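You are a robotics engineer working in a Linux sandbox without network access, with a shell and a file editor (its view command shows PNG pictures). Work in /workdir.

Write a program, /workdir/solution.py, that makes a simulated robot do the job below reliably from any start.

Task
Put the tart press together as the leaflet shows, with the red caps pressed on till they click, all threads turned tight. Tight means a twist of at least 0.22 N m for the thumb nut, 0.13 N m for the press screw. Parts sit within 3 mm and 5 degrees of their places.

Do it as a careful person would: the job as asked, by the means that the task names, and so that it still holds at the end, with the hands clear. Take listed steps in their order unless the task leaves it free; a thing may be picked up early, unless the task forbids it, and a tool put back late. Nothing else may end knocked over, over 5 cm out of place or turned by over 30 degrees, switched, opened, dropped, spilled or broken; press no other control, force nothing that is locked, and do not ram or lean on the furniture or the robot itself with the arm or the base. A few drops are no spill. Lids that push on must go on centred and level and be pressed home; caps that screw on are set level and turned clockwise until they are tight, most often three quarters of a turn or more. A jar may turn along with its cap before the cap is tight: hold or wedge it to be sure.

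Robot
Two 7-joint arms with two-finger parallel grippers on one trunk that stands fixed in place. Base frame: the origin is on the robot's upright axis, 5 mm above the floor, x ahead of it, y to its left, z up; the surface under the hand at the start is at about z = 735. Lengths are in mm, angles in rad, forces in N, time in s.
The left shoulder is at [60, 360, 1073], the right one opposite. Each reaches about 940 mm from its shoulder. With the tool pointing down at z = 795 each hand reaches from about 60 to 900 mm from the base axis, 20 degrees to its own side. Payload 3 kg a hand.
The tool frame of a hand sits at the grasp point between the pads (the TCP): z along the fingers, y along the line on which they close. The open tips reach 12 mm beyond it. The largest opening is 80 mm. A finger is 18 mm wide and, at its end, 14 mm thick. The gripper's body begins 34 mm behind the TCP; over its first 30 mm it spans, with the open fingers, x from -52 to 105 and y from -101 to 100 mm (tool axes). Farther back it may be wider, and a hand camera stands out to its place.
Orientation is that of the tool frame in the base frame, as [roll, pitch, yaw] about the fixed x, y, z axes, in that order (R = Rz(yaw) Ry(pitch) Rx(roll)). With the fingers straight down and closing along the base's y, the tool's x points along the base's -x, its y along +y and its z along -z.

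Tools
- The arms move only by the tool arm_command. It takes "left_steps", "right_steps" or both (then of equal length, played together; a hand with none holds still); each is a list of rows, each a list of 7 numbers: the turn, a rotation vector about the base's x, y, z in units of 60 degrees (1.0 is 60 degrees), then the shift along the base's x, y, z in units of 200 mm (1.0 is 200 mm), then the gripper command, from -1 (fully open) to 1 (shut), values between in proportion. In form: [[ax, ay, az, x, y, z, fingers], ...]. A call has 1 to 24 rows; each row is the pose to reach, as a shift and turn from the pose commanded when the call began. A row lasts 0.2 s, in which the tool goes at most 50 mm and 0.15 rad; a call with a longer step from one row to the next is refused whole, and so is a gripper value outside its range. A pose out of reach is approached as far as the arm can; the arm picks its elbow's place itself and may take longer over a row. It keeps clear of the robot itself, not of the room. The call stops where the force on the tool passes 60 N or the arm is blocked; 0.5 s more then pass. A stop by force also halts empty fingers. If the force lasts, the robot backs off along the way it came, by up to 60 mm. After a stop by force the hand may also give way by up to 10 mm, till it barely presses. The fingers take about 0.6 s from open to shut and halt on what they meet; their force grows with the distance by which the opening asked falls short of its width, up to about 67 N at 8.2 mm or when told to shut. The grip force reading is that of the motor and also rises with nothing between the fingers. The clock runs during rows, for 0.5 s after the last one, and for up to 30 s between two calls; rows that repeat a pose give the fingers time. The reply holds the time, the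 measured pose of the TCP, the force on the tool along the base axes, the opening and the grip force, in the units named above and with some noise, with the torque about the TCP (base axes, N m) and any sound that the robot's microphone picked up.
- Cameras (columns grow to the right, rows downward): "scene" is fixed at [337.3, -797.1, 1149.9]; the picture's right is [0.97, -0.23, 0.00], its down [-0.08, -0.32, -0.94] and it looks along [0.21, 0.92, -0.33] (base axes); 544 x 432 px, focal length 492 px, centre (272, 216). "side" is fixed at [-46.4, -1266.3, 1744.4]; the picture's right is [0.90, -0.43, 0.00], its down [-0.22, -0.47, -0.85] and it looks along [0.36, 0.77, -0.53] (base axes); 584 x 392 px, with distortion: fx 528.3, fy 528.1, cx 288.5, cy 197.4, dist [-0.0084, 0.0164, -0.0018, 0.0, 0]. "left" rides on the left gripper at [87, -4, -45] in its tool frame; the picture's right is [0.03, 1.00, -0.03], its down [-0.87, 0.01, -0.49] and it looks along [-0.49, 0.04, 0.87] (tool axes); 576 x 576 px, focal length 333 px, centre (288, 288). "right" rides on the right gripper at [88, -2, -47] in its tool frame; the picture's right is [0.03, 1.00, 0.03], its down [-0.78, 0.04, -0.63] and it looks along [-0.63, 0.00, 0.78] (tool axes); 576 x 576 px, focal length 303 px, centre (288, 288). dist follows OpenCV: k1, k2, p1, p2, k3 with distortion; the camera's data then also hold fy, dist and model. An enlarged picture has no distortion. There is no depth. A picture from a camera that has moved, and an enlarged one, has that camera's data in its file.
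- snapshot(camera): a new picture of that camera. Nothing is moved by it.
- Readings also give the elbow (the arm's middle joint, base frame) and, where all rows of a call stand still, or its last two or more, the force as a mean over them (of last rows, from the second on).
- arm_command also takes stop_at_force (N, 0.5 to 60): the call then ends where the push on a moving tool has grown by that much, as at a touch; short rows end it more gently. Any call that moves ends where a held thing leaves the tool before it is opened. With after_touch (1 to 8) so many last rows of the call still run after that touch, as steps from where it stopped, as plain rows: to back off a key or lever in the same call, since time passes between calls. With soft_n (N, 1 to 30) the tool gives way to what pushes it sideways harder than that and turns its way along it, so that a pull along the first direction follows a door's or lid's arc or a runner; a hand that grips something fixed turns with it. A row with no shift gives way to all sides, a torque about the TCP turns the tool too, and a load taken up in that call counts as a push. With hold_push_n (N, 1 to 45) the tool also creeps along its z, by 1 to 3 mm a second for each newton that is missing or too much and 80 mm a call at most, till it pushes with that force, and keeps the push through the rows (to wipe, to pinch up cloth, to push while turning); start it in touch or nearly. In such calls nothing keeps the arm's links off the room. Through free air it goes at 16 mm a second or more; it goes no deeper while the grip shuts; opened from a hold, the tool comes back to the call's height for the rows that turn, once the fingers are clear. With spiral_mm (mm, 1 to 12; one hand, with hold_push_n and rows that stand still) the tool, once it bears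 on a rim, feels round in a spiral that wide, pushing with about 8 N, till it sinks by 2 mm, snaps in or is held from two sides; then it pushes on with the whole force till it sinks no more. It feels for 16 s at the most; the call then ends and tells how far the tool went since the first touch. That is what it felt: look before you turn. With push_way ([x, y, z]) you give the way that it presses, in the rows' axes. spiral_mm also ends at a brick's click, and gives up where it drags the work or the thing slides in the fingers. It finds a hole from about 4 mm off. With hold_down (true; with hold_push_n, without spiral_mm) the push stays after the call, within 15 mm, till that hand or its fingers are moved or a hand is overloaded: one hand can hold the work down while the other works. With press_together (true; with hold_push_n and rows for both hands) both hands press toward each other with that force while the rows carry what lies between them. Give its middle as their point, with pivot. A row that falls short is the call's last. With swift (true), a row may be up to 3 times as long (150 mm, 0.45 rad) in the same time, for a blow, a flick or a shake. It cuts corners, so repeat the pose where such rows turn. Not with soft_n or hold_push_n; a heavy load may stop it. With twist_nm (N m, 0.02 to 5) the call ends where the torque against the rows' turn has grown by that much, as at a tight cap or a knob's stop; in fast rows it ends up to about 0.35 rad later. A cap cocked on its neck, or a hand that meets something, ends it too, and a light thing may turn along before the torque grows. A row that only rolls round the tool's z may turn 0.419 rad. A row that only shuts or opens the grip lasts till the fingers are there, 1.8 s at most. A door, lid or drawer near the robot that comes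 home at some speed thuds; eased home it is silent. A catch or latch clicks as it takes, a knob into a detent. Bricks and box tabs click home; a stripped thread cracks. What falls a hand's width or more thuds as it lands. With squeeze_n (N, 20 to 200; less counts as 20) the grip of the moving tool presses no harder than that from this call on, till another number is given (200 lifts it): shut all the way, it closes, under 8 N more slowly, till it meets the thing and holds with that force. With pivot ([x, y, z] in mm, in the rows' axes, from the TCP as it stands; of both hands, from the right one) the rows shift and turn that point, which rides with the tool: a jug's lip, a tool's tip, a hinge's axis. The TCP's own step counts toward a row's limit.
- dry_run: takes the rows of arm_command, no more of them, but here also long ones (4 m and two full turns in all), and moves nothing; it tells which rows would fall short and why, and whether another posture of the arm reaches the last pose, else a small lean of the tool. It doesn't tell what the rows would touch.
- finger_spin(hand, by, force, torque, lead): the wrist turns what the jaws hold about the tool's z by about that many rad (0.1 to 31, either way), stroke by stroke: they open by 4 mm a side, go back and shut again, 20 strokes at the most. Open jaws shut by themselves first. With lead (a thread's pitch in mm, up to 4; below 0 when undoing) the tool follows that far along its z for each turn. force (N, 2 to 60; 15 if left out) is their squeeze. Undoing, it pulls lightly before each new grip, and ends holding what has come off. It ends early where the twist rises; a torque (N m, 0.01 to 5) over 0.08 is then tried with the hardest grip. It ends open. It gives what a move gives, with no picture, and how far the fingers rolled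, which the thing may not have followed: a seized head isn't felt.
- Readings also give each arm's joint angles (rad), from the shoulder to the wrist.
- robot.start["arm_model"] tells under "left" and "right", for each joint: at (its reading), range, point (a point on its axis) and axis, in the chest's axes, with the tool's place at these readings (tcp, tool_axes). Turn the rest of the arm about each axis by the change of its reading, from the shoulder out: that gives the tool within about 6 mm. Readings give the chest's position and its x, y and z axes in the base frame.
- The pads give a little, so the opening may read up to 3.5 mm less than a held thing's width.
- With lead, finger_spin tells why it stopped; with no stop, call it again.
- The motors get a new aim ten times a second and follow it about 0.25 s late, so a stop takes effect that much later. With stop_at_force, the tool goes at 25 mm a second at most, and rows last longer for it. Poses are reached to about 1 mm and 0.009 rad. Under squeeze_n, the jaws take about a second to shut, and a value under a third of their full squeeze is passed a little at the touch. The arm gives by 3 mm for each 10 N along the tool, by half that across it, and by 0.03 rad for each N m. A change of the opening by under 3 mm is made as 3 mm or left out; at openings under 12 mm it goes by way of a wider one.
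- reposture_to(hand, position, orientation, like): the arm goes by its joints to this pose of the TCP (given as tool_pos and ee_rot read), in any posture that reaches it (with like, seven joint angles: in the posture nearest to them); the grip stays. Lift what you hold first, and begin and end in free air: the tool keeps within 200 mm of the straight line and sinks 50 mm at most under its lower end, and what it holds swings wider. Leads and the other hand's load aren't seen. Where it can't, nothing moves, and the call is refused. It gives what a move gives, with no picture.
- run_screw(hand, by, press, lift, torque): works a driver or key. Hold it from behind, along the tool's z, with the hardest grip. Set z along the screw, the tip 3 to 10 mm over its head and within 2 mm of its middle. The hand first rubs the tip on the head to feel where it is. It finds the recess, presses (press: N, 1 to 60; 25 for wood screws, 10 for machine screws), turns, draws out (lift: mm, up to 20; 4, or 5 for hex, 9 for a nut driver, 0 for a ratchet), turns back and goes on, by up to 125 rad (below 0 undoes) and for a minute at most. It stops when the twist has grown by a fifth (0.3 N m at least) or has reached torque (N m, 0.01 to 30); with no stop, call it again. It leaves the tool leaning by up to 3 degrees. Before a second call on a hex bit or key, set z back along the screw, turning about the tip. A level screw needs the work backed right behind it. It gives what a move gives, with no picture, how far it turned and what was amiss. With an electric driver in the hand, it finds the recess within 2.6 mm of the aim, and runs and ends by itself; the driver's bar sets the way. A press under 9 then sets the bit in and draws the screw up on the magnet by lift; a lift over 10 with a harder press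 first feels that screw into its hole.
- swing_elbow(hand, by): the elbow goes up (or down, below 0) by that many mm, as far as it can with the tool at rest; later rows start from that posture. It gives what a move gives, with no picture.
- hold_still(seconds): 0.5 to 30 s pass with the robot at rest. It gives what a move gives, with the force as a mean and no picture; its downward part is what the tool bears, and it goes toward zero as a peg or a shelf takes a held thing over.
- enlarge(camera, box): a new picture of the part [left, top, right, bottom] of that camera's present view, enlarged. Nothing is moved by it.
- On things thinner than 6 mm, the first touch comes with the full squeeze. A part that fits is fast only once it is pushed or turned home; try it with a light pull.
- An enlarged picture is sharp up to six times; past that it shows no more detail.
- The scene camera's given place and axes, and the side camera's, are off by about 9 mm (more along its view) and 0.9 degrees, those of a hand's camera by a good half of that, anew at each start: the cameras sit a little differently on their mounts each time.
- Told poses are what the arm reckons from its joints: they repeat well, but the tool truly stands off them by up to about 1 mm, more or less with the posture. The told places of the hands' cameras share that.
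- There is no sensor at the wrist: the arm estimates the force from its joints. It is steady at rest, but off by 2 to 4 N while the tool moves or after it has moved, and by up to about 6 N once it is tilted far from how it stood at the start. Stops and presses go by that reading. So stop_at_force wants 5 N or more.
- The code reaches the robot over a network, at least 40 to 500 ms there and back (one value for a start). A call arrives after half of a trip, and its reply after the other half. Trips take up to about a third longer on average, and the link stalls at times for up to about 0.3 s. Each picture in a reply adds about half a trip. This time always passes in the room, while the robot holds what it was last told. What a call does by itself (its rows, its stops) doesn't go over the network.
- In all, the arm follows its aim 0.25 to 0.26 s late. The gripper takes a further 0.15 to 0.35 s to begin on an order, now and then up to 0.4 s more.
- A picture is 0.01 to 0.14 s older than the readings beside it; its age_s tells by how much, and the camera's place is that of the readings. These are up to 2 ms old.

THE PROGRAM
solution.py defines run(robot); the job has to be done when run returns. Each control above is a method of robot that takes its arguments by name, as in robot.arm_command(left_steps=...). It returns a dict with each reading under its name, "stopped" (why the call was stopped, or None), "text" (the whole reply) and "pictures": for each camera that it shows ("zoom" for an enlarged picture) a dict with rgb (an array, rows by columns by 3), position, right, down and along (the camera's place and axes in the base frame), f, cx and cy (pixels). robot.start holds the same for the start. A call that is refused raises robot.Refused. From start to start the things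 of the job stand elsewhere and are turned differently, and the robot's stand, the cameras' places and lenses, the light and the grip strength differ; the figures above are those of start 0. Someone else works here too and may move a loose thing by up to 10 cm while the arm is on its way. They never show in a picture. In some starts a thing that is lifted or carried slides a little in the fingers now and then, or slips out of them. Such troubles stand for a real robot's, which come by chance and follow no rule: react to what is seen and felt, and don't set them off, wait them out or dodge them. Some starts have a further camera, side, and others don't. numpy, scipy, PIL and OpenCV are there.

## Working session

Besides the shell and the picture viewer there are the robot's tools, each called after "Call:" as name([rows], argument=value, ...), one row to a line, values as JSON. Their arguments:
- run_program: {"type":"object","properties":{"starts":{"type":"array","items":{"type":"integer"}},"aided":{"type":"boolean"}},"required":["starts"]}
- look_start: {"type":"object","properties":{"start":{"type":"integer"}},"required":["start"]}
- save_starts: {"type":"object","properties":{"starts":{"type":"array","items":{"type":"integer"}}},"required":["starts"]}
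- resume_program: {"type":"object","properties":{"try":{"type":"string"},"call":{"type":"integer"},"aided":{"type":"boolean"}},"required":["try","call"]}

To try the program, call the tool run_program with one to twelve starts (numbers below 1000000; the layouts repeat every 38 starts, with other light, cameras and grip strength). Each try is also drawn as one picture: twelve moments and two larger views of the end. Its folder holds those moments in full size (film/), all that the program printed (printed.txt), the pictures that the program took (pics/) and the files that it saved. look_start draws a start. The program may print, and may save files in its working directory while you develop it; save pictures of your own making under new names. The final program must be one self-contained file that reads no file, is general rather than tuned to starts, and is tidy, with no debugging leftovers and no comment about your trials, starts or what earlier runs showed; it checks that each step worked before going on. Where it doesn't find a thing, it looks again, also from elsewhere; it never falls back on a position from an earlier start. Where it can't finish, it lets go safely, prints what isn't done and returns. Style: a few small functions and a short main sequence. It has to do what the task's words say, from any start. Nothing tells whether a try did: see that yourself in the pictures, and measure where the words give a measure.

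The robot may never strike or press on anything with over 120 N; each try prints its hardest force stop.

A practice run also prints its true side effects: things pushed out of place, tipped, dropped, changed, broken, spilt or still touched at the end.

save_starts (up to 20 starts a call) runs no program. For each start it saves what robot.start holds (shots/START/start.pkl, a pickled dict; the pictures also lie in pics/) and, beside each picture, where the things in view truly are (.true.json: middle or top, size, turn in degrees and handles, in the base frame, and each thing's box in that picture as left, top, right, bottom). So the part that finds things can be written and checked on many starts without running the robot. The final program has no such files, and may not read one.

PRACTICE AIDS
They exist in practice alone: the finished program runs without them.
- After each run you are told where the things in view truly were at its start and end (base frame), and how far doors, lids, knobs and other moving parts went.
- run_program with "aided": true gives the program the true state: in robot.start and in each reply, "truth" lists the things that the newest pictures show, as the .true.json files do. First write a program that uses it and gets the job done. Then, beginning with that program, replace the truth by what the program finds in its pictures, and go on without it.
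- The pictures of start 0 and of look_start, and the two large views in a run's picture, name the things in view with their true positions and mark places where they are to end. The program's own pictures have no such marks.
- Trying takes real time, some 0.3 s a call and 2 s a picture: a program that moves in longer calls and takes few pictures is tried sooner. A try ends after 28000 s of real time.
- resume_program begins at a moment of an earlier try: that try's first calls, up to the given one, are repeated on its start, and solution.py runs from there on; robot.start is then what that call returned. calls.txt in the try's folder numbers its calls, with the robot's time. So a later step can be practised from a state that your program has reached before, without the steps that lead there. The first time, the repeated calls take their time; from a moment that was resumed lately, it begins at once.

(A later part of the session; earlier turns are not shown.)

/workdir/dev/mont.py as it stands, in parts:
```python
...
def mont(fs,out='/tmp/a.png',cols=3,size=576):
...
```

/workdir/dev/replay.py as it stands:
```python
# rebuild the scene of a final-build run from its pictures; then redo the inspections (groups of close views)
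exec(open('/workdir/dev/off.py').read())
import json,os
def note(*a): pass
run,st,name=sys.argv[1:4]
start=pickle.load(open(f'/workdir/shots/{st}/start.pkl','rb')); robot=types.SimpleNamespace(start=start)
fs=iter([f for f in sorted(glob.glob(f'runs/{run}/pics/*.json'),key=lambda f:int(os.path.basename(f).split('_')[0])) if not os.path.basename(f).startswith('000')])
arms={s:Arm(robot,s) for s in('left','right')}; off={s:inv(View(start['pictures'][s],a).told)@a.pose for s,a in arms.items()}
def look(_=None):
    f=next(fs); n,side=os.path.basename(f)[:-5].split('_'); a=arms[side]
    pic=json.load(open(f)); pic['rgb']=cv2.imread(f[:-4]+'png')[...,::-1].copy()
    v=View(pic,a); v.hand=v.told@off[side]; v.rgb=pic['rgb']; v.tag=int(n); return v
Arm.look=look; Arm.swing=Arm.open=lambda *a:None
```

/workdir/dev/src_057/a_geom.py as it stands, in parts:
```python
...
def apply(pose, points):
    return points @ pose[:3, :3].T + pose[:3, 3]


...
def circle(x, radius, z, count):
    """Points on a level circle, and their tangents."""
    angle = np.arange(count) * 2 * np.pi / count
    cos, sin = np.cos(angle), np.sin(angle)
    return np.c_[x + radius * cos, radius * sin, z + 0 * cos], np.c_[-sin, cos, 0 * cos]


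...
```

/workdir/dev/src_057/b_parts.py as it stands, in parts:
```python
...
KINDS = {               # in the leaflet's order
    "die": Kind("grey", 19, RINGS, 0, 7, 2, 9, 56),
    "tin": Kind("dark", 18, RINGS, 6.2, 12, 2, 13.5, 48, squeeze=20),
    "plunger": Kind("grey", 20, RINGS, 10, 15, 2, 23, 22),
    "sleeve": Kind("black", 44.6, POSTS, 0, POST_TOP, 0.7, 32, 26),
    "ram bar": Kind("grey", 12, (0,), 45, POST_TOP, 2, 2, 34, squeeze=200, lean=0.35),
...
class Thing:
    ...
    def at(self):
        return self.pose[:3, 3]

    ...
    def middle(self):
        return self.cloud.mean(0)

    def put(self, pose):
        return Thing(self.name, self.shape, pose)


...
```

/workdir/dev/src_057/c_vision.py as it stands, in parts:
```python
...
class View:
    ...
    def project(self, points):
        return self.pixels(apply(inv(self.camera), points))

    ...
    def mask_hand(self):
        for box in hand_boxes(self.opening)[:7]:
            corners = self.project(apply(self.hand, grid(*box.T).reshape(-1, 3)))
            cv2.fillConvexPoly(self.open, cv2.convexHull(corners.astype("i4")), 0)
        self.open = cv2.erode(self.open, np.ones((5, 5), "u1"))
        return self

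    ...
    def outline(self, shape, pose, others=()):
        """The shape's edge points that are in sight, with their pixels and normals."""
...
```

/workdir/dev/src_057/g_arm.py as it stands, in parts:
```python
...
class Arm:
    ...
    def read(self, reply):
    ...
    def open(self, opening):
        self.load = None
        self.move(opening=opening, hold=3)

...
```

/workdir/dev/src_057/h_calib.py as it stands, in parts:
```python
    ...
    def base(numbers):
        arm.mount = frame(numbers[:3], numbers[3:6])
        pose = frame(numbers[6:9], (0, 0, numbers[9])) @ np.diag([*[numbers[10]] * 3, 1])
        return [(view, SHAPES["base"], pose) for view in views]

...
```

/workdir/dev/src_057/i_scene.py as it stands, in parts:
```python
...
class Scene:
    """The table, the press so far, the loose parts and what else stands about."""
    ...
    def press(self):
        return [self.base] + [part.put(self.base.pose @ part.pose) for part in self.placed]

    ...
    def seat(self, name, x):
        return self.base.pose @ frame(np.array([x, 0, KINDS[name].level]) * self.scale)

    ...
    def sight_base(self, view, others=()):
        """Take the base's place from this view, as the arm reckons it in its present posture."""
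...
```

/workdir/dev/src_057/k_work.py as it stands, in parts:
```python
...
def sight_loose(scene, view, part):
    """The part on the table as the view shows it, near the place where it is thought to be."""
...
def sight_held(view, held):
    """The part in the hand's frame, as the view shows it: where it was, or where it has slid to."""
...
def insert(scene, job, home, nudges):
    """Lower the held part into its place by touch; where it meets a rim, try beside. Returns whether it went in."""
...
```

```bash
cd /workdir && cat dev/src/c_vision.py dev/src/h_calib.py
```

```text
# ---------------------------------------------------------------- fitting edge models to pictures

def sample(image, pixels):
    return cv2.remap(image, pixels.astype("f4"), None, cv2.INTER_LINEAR)


class View:
    """A picture from a hand camera, with the state of that hand."""

    def __init__(self, picture, arm):
        self.arm, self.hand, self.opening = arm, arm.pose, arm.opening
        axes = np.c_[picture["right"], picture["down"], picture["along"]]
        self.told = frame(picture["position"], turn_of(axes))
        self.f, self.centre = picture["f"], np.array([picture["cx"], picture["cy"]]) - 0.5
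        self.image = cv2.GaussianBlur(np.log(picture["rgb"].astype("f4") + 20), (0, 0), 0.7)
        self.striking = np.tanh(norm(self.image - np.log(cv2.medianBlur(picture["rgb"], 91) + np.float32(20)), axis=2) ** 2 * 3)
        self.open = np.pad(np.ones(np.subtract(self.image.shape[:2], 6), "u1"), 3)

    @property
    def camera(self):
        return self.told @ self.arm.mount

    def pixels(self, points):
        """Pixels of points that are given in the camera's frame."""
        return points[..., :2] / np.maximum(points[..., 2:], 1) * self.f + self.centre

    def project(self, points):
        return self.pixels(apply(inv(self.camera), points))

    def pixel_size(self, points):
        return np.median(apply(inv(self.camera), points)[:, 2]) / self.f

    def mask_hand(self):
        for box in hand_boxes(self.opening)[:7]:
            corners = self.project(apply(self.hand, grid(*box.T).reshape(-1, 3)))
            cv2.fillConvexPoly(self.open, cv2.convexHull(corners.astype("i4")), 0)
        self.open = cv2.erode(self.open, np.ones((5, 5), "u1"))
        return self

    def compare(self, earlier):
        """Let only that be striking which has changed since an earlier image from this place."""
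        image, window = self.image - np.median(self.image - earlier, (0, 1)), np.ones((5, 5))
        change = norm(image - image.clip(cv2.erode(earlier, window), cv2.dilate(earlier, window)), axis=2)
        self.striking = np.tanh(cv2.morphologyEx(change, cv2.MORPH_CLOSE, window) ** 2 * 12) * (0.4 + 0.6 * self.striking)

    def clear_of(self, things):
        """A mask of the pixels that show neither the hand nor these things."""
        pixels = self.project(clouds(things))
        clear = self.open.copy()
        clear[tuple(np.rint(pixels[self.shows(pixels), ::-1]).astype(int).T)] = 0
        return cv2.erode(clear, np.ones((5, 5), "u1"))

    def shows(self, pixels):
        return sample(self.open, pixels[None])[0] > 0

    def outline(self, shape, pose, others=()):
        """The shape's edge points that are in sight, with their pixels and normals."""
        eye = self.camera[:3, 3]
        points, tangents = shape.lines(apply(inv(pose), eye))
        pixels = self.project(apply(pose, points))
        normals = unit(self.project(apply(pose, points + 0.1 * tangents)) - pixels)[:, ::-1] * (1, -1)
        seen = self.shows(pixels)
        for other in [Thing("", shape, pose), *others]:
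            back = inv(other.pose)
            seen[seen] = ~other.shape.hides(apply(back @ pose, points[seen]), apply(back, eye))
        return points[seen], pixels[seen], normals[seen]

    def edge_offsets(self, pixels, normals, reach):
        """How far along each normal the clearest near edge lies, in pixels; nan for none."""
        steps = np.arange(-np.ceil(reach) - 1, np.ceil(reach) + 1.1, 0.5)
        colours = sample(self.image, pixels[:, None] + normals[:, None] * steps[:, None])
        slope = norm(colours[:, 2:] - colours[:, :-2], axis=2)
        steps, before, here, after = steps[2:-2], slope[:, :-2], slope[:, 1:-1], slope[:, 2:]
        peaks = (here >= before) & (here > after) & (here > 0.035)
        merit = peaks * np.sqrt(here) * np.exp(-(steps / reach) ** 2)
        offsets = steps + 0.25 * (before - after) / np.minimum(before - 2 * here + after, -1e-6)
        best = np.arange(len(pixels)), merit.argmax(1)
        return np.where(merit[best] > 0, offsets[best], np.nan)

    def agreement(self, pixels, across):
        """Near 1 where the picture changes along these steps and not at right angles to them."""
        def change(step):
            return cv2.transform((sample(self.image, pixels + step) - sample(self.image, pixels - step)) ** 2, np.ones((1, 3)))

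        wanted, unwanted = change(across), change(across[:, ::-1] * (1, -1))
        return (wanted - unwanted) / (wanted + unwanted + 0.03) * sample(self.open, pixels)


def fit(sightings, guess, reaches, doubt, others=()):
    """Tune numbers till the model's edges lie on those of the pictures.

    sightings(numbers) lists (view, shape, pose); edges are sought within each reach (mm) in turn.
    doubt is how far each number may be off; others are things that may hide edges.
    """
    def misses(numbers, matches):
        out = [(numbers - guess) / np.maximum(doubt, 1e-6)]
        for (view, _, pose), (points, pixels, normals, weight) in zip(sightings(numbers), matches):
            out.append(((view.project(apply(pose, points)) - pixels) * normals).sum(1) * weight)
        return np.concatenate(out)

    numbers = guess = np.array(guess, float)
    for reach in reaches:
        matches = []
        for view, shape, pose in sightings(numbers):
            points, pixels, normals = view.outline(shape, pose, others)
            offsets, size = np.zeros(0), 1
            if len(points):
                size = view.pixel_size(apply(pose, points))
                offsets = view.edge_offsets(pixels, normals, max(reach / size, 1.5))
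            good = np.isfinite(offsets)
            matches.append((points[good], (pixels + normals * offsets[:, None])[good], normals[good], min(size, 0.4)))
        miss = misses(numbers, matches)
        slopes = np.array([misses(numbers + step, matches) - miss for step in np.eye(len(guess)) * 1e-4]).T / 1e-4
        change = np.zeros(len(guess))
        for _ in range(12):
            weight = 1 / (1 + (4 * (miss + slopes @ change) / reach) ** 2)
            weight[:len(guess)] = 1
            change = -np.linalg.solve(slopes.T * weight @ slopes, slopes.T * weight @ miss)
        numbers = numbers + change
    return numbers


def best_shift(thing, views, shifts, blur=1.0, others=(), fill=0):
    """The thing, moved by that one of the shifts which lays it on the most edges, and scored.

    fill is the weight for covering pixels that are unlike their surroundings.
    """
    merit, count = np.zeros(len(shifts)), 0
    for view in views:
        points, _, normals = view.outline(thing.shape, thing.pose, others)
        if len(points):
            points = apply(thing.pose, points)
            across = normals * max(blur / view.pixel_size(points), 1)
            merit += view.agreement(view.project(points + shifts[:, None]), across).sum(1)
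            merit += fill * len(points) * sample(view.striking, view.project(thing.cloud[::5] + shifts[:, None])).mean(1)
            count += len(points)
    return Thing(thing.name, thing.shape, frame(shifts[merit.argmax()]) @ thing.pose, merit.max() / max(count, 30))


def refine(thing, views, doubt, reaches=(3, 2, 1, 0.6), others=(), axes=np.eye(4)):
    """The thing as the views show it, scored; doubt is how far it may shift and turn in those axes."""
    middle = frame(thing.middle, turn_of(axes))

    def moved(numbers):
        return middle @ frame(numbers[:3], numbers[3:]) @ inv(middle) @ thing.pose

    numbers = fit(lambda numbers: [(view, thing.shape, moved(numbers)) for view in views],
                  np.zeros(6), reaches, doubt, others)
    return best_shift(thing.put(moved(numbers)), views, np.zeros((1, 3)), 0.7, others)


PADS = Shape(boxes=[((-8.5, y, -5.4), (8.5, y + 9.2, 11.2)) for y in (40, -49.2)])
SURVEY = [(560, 300, 0), (760, 300, 0), (740, 50, 0), (600, 50, -1.57), (560, 50, 0), (360, 50, 0), (360, 320, 0)]


def look_from(arm, poses):
    for pose in poses:
        with suppress(Trouble):
            arm.swing(pose)
        arm.open(80)
        yield arm.look()


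def survey(arm, shift=0):
    return list(look_from(arm, [downward((x - abs(shift) / 2, y * arm.sign + shift, 1080), yaw * arm.sign) for x, y, yaw in SURVEY]))


def find_base(views):
    edges = EdgeMap(views, 740, (380, -350), (850, 450))
    return max((match for scale in (0.94, 0.99) for foot in range(0, 37, 6) for match in
                edges.matches(SHAPES["base"].scaled(scale), 7 * scale, foot, 1, np.arange(0, np.pi, 0.06), 3)),
               key=lambda match: match[1])[0]


def calibrate(arm, views):
    """Set the arm's camera mount from its open pads and the base. Returns the base's x, y, z, yaw and scale."""
    def base(numbers):
        arm.mount = frame(numbers[:3], numbers[3:6])
        pose = frame(numbers[6:9], (0, 0, numbers[9])) @ np.diag([*[numbers[10]] * 3, 1])
        return [(view, SHAPES["base"], pose) for view in views]

    def base_and_pads(numbers):
        return base(numbers) + [(bare, PADS, bare.hand)] * 3

    bare, camera = copy(views[0]), views[0].told[:3, :3]
    bare.image = np.mean([view.image for view in views], 0)
    shifts = grid(spread(-13, 13, 1), spread(-13, 13, 1), spread(-24, 24, 1.5)).reshape(-1, 3)
    pads = refine(best_shift(Thing("pads", PADS, bare.hand), [bare], shifts @ camera.T), [bare], (3, 3, 3, 0, 0, 0), (1.5, 1, 0.6))
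    arm.mount = frame((bare.hand[:3, 3] - pads.at) @ camera)
    pose = find_base([view.mask_hand() for view in views])
    numbers = [*arm.mount[:3, 3], 0, 0, 0, *pose[:3, 3], turn_of(pose)[2], 0.965]
    doubt = [0.005] * 3 + [10] * 3 + [0.1]
    numbers = fit(base, numbers, (10, 8, 6, 4, 3), [0] * 3 + doubt + [0.02])
    numbers = fit(base_and_pads, numbers, (2, 2, 1.5, 1, 0.7), [3] * 3 + doubt + [0.02])
    note('cal', arm.side, numbers[:3], numbers[3:6] * 1000, numbers[6:9], numbers[9:] * 1000)  # dev
    over = [downward(numbers[6:9] + (0, 0, 190), -yaw * arm.sign) for yaw in (0, 1.57, 3.14)]
    views = [view.mask_hand() for view in look_from(arm, over)]
    numbers = fit(base_and_pads, numbers, (2, 1.5, 1, 0.7, 0.5), [3] * 3 + doubt + [0])
    note('cal', arm.side, numbers[:3], numbers[3:6] * 1000, numbers[6:9], numbers[9:] * 1000)  # dev
    base(numbers)
    return numbers[6:]
```

```bash
cd /workdir && cat > dev/t23.py <<'E'
exec(open('/workdir/dev/replay.py').read())
sc=Scene(list(arms.values())); b0=sc.base; print(b0.at,sc.scale)
sc.loose=[]
sc.placed=[Thing(n,sc.shapes[n],inv(sc.base.pose)@sc.seat(n,x)) for n in list(KINDS)[:7] for x in KINDS[n].seats]
V={}
while True:
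    try: v=look()
    except StopIteration: break
    h=apply(inv(b0.pose),v.hand[:3,3])
    if not(430<v.tag<1060) or abs(h[1])>25 or abs(h[0])>125 or h[2]>200: continue
    v.opening=25; v.mask_hand(); V[v.tag]=v
    chained=sc.base; sc.base=b0; sc.sight_base(v); fresh=sc.base
    sc.base=chained; sc.sight_base(v)
    print(v.tag,v.arm.side[0],h.round(),'fresh',(fresh.at-b0.at).round(1),f'{fresh.score:.2f}','chain',(sc.base.at-b0.at).round(1),f'{sc.base.score:.2f}')
for a in arms.values(): a.robot=None
sc.base=b0
import sys; sys.path.insert(0,'dev'); from mont import mont
ims=[]
for t in (666,678,826,839):
    v=V[t]; sc.base=b0; im=cv2.resize(v.rgb,None,fx=1.5,fy=1.5)
    for u in v.outline(b0.shape,b0.pose,sc.press[1:])[1]: cv2.circle(im,tuple((u*1.5*16).round().astype(int)),14,(255,0,255),-1,cv2.LINE_AA,4)
    ims.append(im)
mont(ims,cols=2,size=760)
E
OMP_NUM_THREADS=1 python3 dev/t23.py 059_start142 142 pad
```

```text
[619.29  21.51 761.29] 0.9411228359168308
432 r [-99.   0. 152.] fresh [-0.  -0.1  0.1] 0.66 chain [-0.  -0.1  0.1] 0.66
436 r [-99.  -1. 143.] fresh [-0.2  0.2 -0.2] 0.78 chain [-0.2  0.2 -0.1] 0.78
450 r [-99.   0. 152.] fresh [-0.1 -0.   0.1] 0.66 chain [-0.2 -0.   0. ] 0.66
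463 r [ 99.   1. 162.] fresh [-0.2  0.4 -0.6] 0.66 chain [-0.2  0.4 -0.6] 0.66
473 r [ 98.   0. 152.] fresh [ 0.1  0.3 -0.4] 0.66 chain [ 0.1  0.3 -0.5] 0.66
477 r [ 98.  -1. 142.] fresh [-0.1  0.7 -0.1] 0.73 chain [-0.1  0.7 -0.5] 0.72
497 r [ 99.   0. 152.] fresh [-0.1  0.3 -0.2] 0.66 chain [-0.1  0.3 -0.2] 0.65
545 l [ 45.  -0. 105.] fresh [-0.2 -0.3  0.6] 0.80 chain [-0.2 -0.2  0.6] 0.80
554 l [ 45.  -0. 132.] fresh [-0.  -0.1  0.6] 0.70 chain [-0.1 -0.1  0.7] 0.70
558 l [ 45.  -0. 149.] fresh [-0.  -0.2  0.5] 0.77 chain [-0.1 -0.2  0.6] 0.77
572 l [ 46.  -1. 132.] fresh [ 0.1 -0.1  0.6] 0.70 chain [ 0.1 -0.1  0.7] 0.71
622 l [-46.   0. 105.] fresh [ 0.1 -0.1  0.6] 0.76 chain [ 0.1 -0.1  0.6] 0.77
632 l [-45.  -1. 133.] fresh [-0.2 -0.3  0.5] 0.79 chain [-0.2 -0.3  0.6] 0.79
636 l [-46.   1. 149.] fresh [-0.2 -0.1  0.2] 0.79 chain [-0.2 -0.1  0.3] 0.80
649 l [-45.  -1. 133.] fresh [-0.2 -0.2  0.5] 0.80 chain [-0.2 -0.2  0.5] 0.81
666 r [ 0.  0. 98.] fresh [-0.1 -0.1 -0.5] 0.78 chain [-0.1 -0.1 -0.4] 0.78
678 r [  4.   3. 101.] fresh [-0.4 -0.1 -0.5] 0.78 chain [-0.4 -0.1 -0.6] 0.78
826 r [-0. -0. 99.] fresh [ 0.   0.1 -0.2] 0.79 chain [ 0.   0.1 -0.4] 0.78
835 r [ -0.   0. 127.] fresh [-0.2 -0.1 -0.2] 0.73 chain [-0.2 -0.1 -0.3] 0.72
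839 r [  0.   1. 140.] fresh [-0.1  0.1 -0.2] 0.69 chain [-0.1  0.1 -0.2] 0.68
859 r [ -0.   1. 128.] fresh [-0.1 -0.  -0.1] 0.71 chain [-0.1 -0.  -0.1] 0.72
916 r [ -0.   1. 127.] fresh [-0. -0.  0.] 0.71 chain [-0. -0. -0.] 0.72
920 r [ -0.  -0. 140.] fresh [-0.  -0.  -0.4] 0.72 chain [-0.  -0.  -0.4] 0.71
939 r [  0.   0. 127.] fresh [-0.1 -0.  -0.3] 0.72 chain [-0.1 -0.  -0.3] 0.72
996 l [ -7.  10. 176.] fresh [ 0.1 -0.   0.3] 0.69 chain [ 0.1 -0.   0.3] 0.69
1000 l [ -6.  10. 176.] fresh [ 0.  -0.1  0.2] 0.64 chain [ 0.  -0.1  0.2] 0.64
1004 l [ -7.  10. 176.] fresh [-0.2 -0.2 -0. ] 0.75 chain [-0.2 -0.1  0. ] 0.76
1009 l [ -8.  10. 145.] fresh [ 0.2 -0.4 -0.2] 0.77 chain [ 0.2 -0.4 -0.2] 0.77
1012 l [-8. 10. 75.] fresh [-0.3 -0.2 -0.2] 0.68 chain [-0.2 -0.3 -0.3] 0.68
1018 l [ -0.   1. 100.] fresh [-0.1 -0.3  0.3] 0.69 chain [-0.1 -0.4  0.1] 0.69
1027 l [  0.   1. 128.] fresh [-0.1  0.1  0.2] 0.77 chain [-0.1  0.1  0.3] 0.77
1031 l [ -0.   1. 140.] fresh [-0.1 -0.1  0.3] 0.78 chain [-0.1 -0.1  0.3] 0.78
1040 l [  0.   0. 129.] fresh [-0.3 -0.1  0.4] 0.77 chain [-0.2 -0.1  0.4] 0.77
```

View /tmp/a.png

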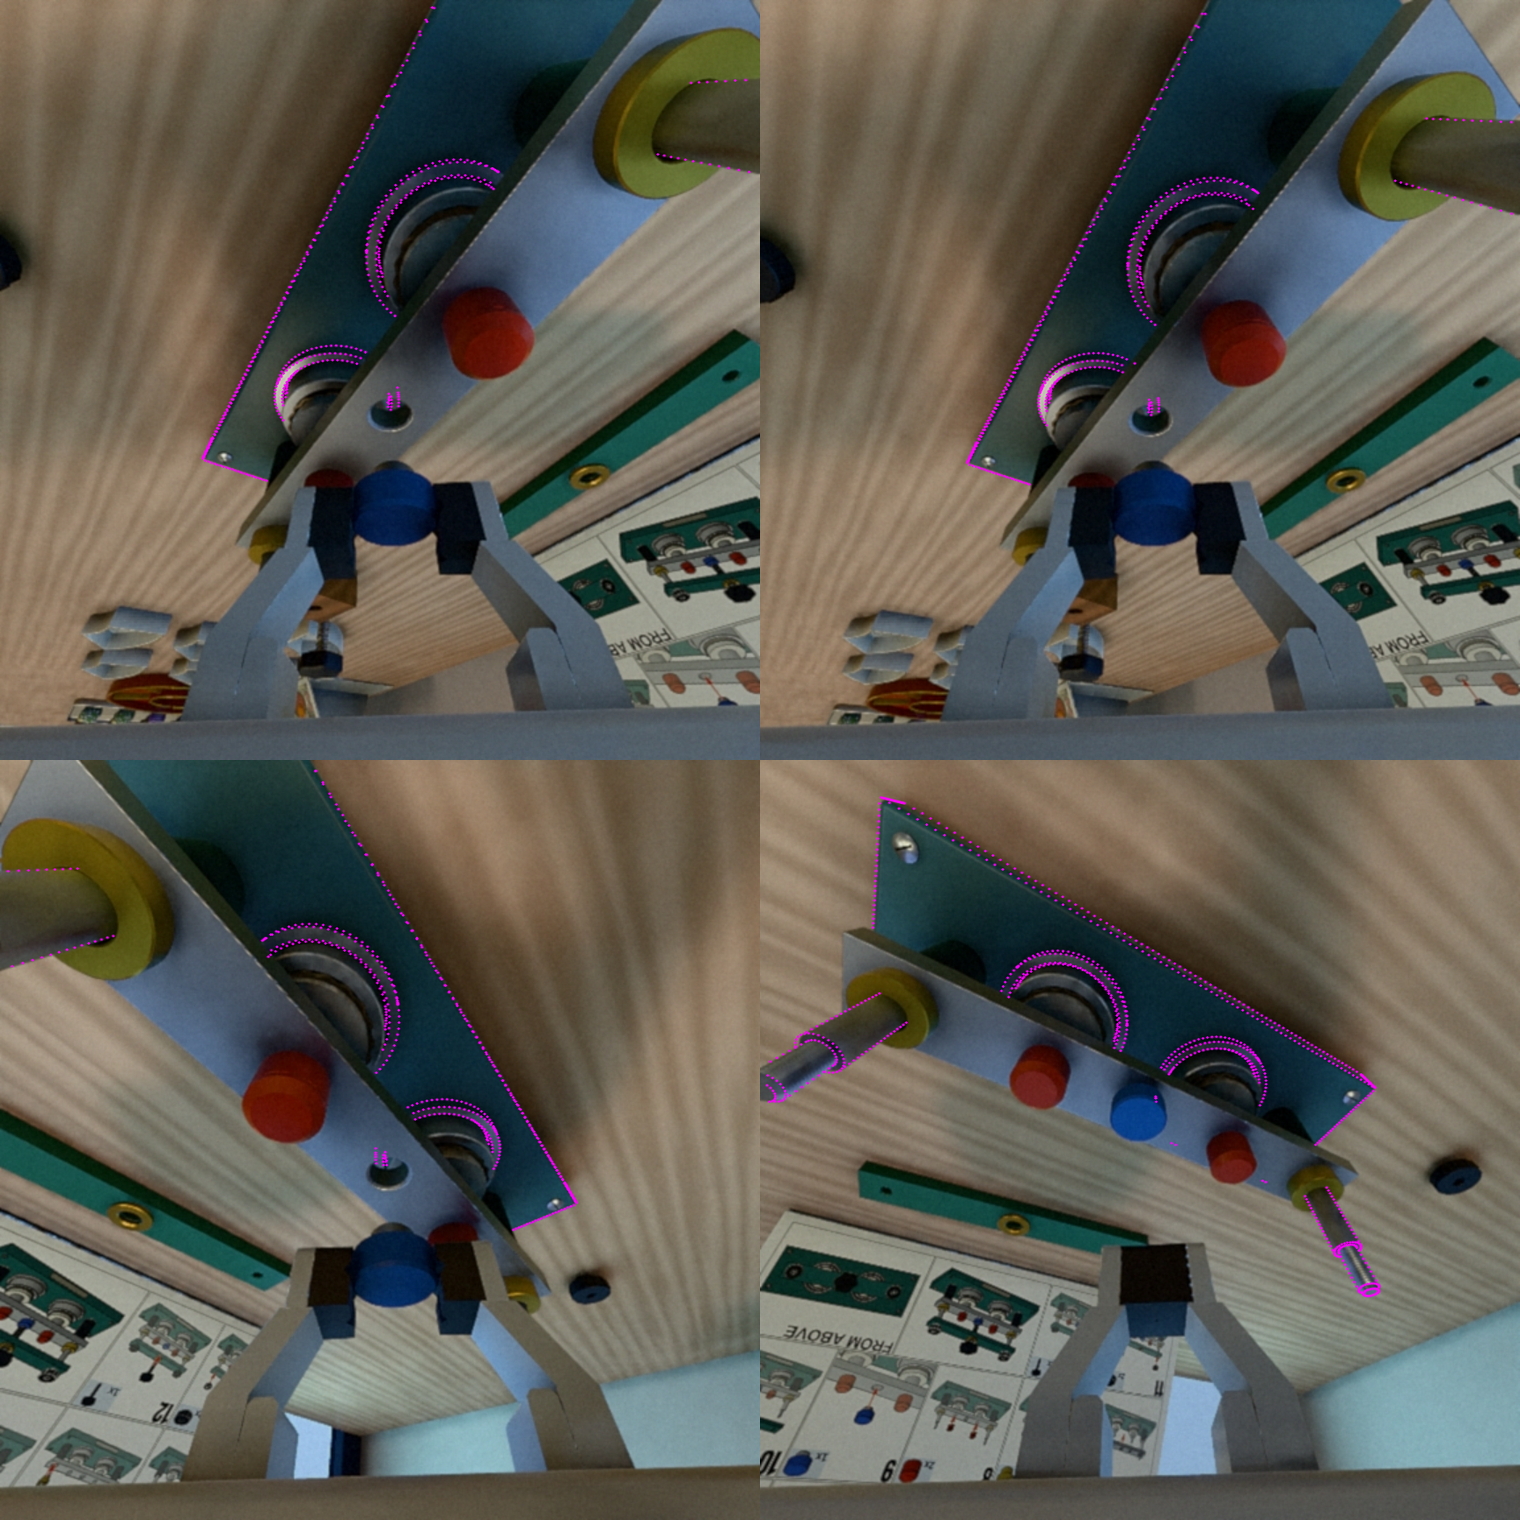

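```bash
cd /workdir && cat > dev/t24.py <<'E'
exec(open('/workdir/dev/replay.py').read())
sc=Scene(list(arms.values())); V={}
while True:
    try: v=look()
    except StopIteration: break
    if v.tag in (656,659,666,678,739,817,820,826): v.opening=32 if v.tag in(656,659,817,820) else 22; V[v.tag]=v.mask_hand()
import sys; sys.path.insert(0,'dev'); from mont import mont
ims=[]
def note(*a): print(*[np.round(x,2) if not isinstance(x,str) else x for x in a])
def show(v,t):
    c=v.project(t.middle[None])[0].round().astype(int); r=50
    im=cv2.resize(np.clip(v.rgb[c[1]-r:c[1]+r,c[0]-r:c[0]+r]*1.6,0,255).astype('u1'),None,fx=4.5,fy=4.5,interpolation=cv2.INTER_CUBIC)
    for u in v.outline(t.shape,t.pose)[1]: cv2.circle(im,tuple((((u-c+r+.5)*4.5-.5)*16).round().astype(int)),18,(255,0,255),-1,cv2.LINE_AA,4)
    ims.append(im)
pad=[p for p in sc.loose if p.name=='pad'][0]
for a,*rest in ((656,659,666,678,739),(817,820,826)):
    seen=sight_loose(sc,V[a],pad); held=seen.put(inv(V[rest[0]].hand)@seen.pose)
    for t in rest: held=sight_held(V[t],held); print(t,held.at.round(1))
mont(ims,cols=4,size=450)
E
OMP_NUM_THREADS=1 python3 dev/t24.py 059_start142 142 pad; cat runs/0[34]*/notes.txt runs/05*/notes.txt 2>/dev/null | grep ' held ' | awk '{n[$3]++; if(/SLID/) s[$3]++} END{for(k in n) print k,n[k],s[k]+0}'
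```

```text
  loose pad [ 0.25 -0.15 -0.05] 0.88
  held pad [-0.21  0.14 -0.28] [0.   4.97 0.  ] 0.69 0.7 
659 [ 0.   0.2 20.2]
  held pad [-0.03 -0.04  0.09] [-0.02  4.04  0.  ] 0.54 0.62 
666 [ 0.   0.1 20.3]
  held pad [-0.07 -0.05  0.06] [-0.02  2.4   0.  ] 0.52 0.61 
678 [-0.1  0.1 20.4]
  held pad [-0.13  0.03 -0.08] [-0.05 -3.26  0.  ] 0.61 0.55 
739 [-0.2  0.1 20.3]
  loose pad [-1.19 -4.61 -0.04] 0.89
  held pad [-0.12  0.04 -0.14] [0.03 5.32 0.  ] 0.71 0.71 
820 [ 0.2 -0.1 20.7]
  held pad [-6.96  0.04  2.95] [  0.   -17.04  -0.  ] 0.56 0.73 SLID
826 [-6.7 -0.1 23.7]
cap 312 4
tin 286 2
nut 297 4
pad 150 2
die 300 6
sight_held(arm.look().mask_hand(), 1 0
reposture_to 18 0
bush 300 4
plunger 267 4
arm_command 32 0
bridge 154 7
ram 128 2
screw 201 13
sleeve 277 4
```

View /tmp/a.png

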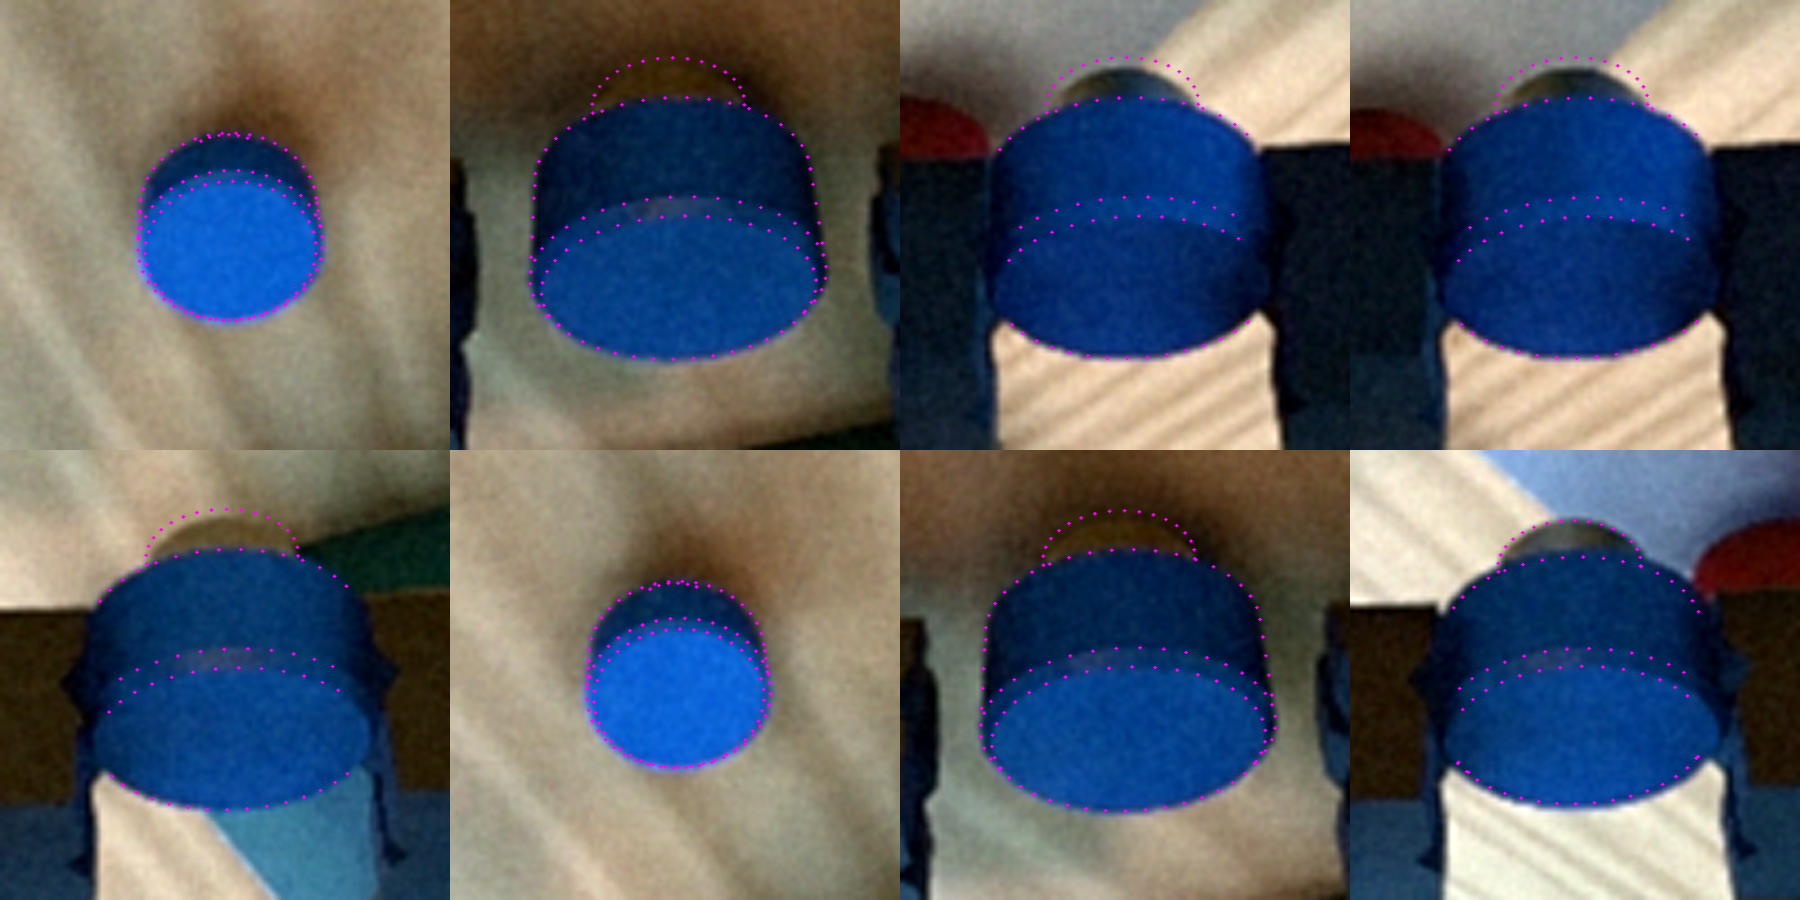

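```bash
cd /workdir && grep -H SLID runs/0[345]*/notes.txt | grep ' held ' | sed -E 's#runs/##; s#/notes.txt##; s/ +held//; s/SLID//; s/_start/_/' | awk '{k=$2$3$4$5; if(!(k in s)){s[k]=1; print}}' | cut -c1-100
```

```text
031_3:71 screw [-0.99 0.01 0.20] [-0.23 149.46 -0.11] 0.29 0.45 
032_3:186 die [-1.36 -0.06 6.30] [0.05 -7.89 -0.00] 0.20 0.73 
032_3:762 screw [1.54 -0.00 1.30] [0.01 4.88 -0.01] 0.18 0.34 
032_5:341 sleeve [-0.72 0.05 -1.21] [-0.05 5.17 0.02] 0.73 0.85 
034_9:71 sleeve [-7.06 -0.01 -4.22] [-0.04 -1.39 -0.01] -0.10 0.10 
035_23:96 die [-1.42 0.06 4.71] [-0.02 -6.13 0.00] 0.29 0.78 
035_4:248 plunger [0.38 0.04 5.03] [0.14 15.62 -0.00] 0.21 0.56 
035_4:508 cap [1.15 -0.03 -5.02] [0.08 153.91 -0.03] 0.50 0.61 
035_4:514 cap [-7.20 0.02 8.86] [0.09 -153.02 -0.03] 0.19 0.68 
035_7:608 pad [-0.16 0.07 -3.21] [-0.02 -150.45 -0.00] 0.27 0.39 
035_7:1076 screw [1.78 0.15 -1.74] [0.37 -149.93 0.20] 0.36 0.47 
035_7:1082 screw [0.10 0.03 3.11] [0.10 -149.47 0.02] 0.26 0.65 
035_8:187 die [-2.49 0.03 4.99] [-0.07 -12.63 0.00] 0.27 0.72 
035_8:206 tin [1.22 0.09 -2.87] [-0.03 -9.34 -0.00] 0.45 0.57 
035_8:245 tin [-4.44 -0.00 4.43] [-0.26 -4.65 -0.00] 0.37 0.62 
035_8:279 nut [4.00 -0.00 -3.99] [0.06 2.10 0.00] 0.52 0.79 
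035_8:309 screw [2.97 -0.07 -4.03] [-0.24 -148.27 -0.05] 0.44 0.63 
035_8:346 bridge [-3.78 0.46 2.80] [0.06 -9.49 2.38] 0.59 0.84 
035_8:352 bridge [0.24 -0.03 2.92] [-0.16 9.65 -0.03] 0.44 0.87 
035_8:379 nut [-6.70 -0.07 7.96] [-0.07 -23.31 -0.00] 0.24 0.66 
035_8:412 nut [0.03 -0.05 -4.06] [-0.03 10.07 0.00] 0.12 0.56 
035_8:418 nut [2.23 0.04 -0.89] [0.01 7.63 0.00] 0.59 0.71 
036_10:859 bridge [3.85 0.16 -0.20] [-0.15 -8.97 0.48] 0.47 0.57 
036_10:1007 bridge [4.83 -0.26 -0.19] [-0.13 -7.26 -0.53] 0.46 0.57 
036_8:1020 screw [3.48 -0.18 4.89] [0.03 0.74 0.02] 0.21 0.49 
039_14:940 bridge [-6.70 -0.05 10.35] [-0.04 145.68 -0.37] 0.19 0.33 
039_14:1346 bridge [3.78 0.13 8.28] [0.20 152.96 2.11] 0.07 0.32 
040_18:193 plunger [-0.29 0.30 3.97] [0.49 14.59 -0.01] 0.13 0.57 
040_18:577 bush [-2.95 0.19 9.89] [-0.01 -3.88 0.00] 0.05 0.75 
040_19:437 bush [-3.80 -0.05 3.69] [-0.10 -7.89 -0.00] 0.71 0.82 
041_0:327 ram bar [6.17 -0.02 16.19] [-0.26 149.10 -0.23] 0.66 0.87 
041_25:212 sleeve [9.64 0.04 10.46] [0.03 157.10 -0.00] -0.08 0.07 
041_27:418 cap [11.43 -0.00 -3.18] [0.01 150.20 -0.00] 0.01 0.16 
042_27:656 cap [-8.05 0.10 3.55] [0.06 150.02 0.07] 0.47 0.63 
043_3:201 plunger [0.41 0.04 2.07] [0.07 14.88 -0.00] 0.44 0.63 
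043_3:1113 screw [0.73 0.21 -0.39] [0.06 150.86 -0.10] 0.56 0.67 
044_14:463 bush [-2.92 -0.13 7.68] [-0.02 -10.21 -0.00] 0.24 0.86 
044_14:476 bush [-4.67 0.04 0.76] [0.02 -152.97 0.00] 0.66 0.79 
044_14:1185 screw [6.89 0.10 -9.45] [-0.11 149.48 0.15] 0.13 0.27 
044_27:99 die [-1.73 0.11 7.60] [-0.24 -16.44 -0.00] 0.07 0.65 
046_51:233 plunger [0.52 0.19 3.53] [0.35 12.13 -0.01] 0.20 0.61 
046_65:99 die [-0.89 0.08 5.23] [0.04 -9.65 0.00] 0.11 0.69 
046_65:645 bridge [0.18 -0.09 3.95] [0.10 5.95 -1.89] 0.45 0.81 
047_45:705 screw [-12.19 -0.10 1.92] [0.10 -149.21 -0.04] 0.19 0.35 
048_56:970 screw [1.29 -0.10 1.78] [-0.11 149.71 0.02] 0.08 0.19 
048_61:797 screw [0.65 0.01 2.69] [-0.02 11.74 0.00] 0.37 0.53 
049_59:582 pad [-4.09 0.07 3.04] [0.03 -14.94 0.00] 0.64 0.75 
049_60:99 die [1.14 0.02 9.39] [-0.08 17.40 0.01] 0.06 0.70 
049_63:319 sleeve [-0.91 0.12 0.66] [-0.19 4.51 0.10] 0.81 0.93 
049_63:379 ram bar [-1.67 0.15 3.66] [-0.38 -2.72 0.97] 0.68 0.81 
052_32:93 screw [-6.40 0.04 3.11] [-0.21 149.36 0.01] 0.26 0.45 
052_70:153 screw [1.89 -0.13 0.15] [-0.02 -149.99 0.19] 0.43 0.57 
```

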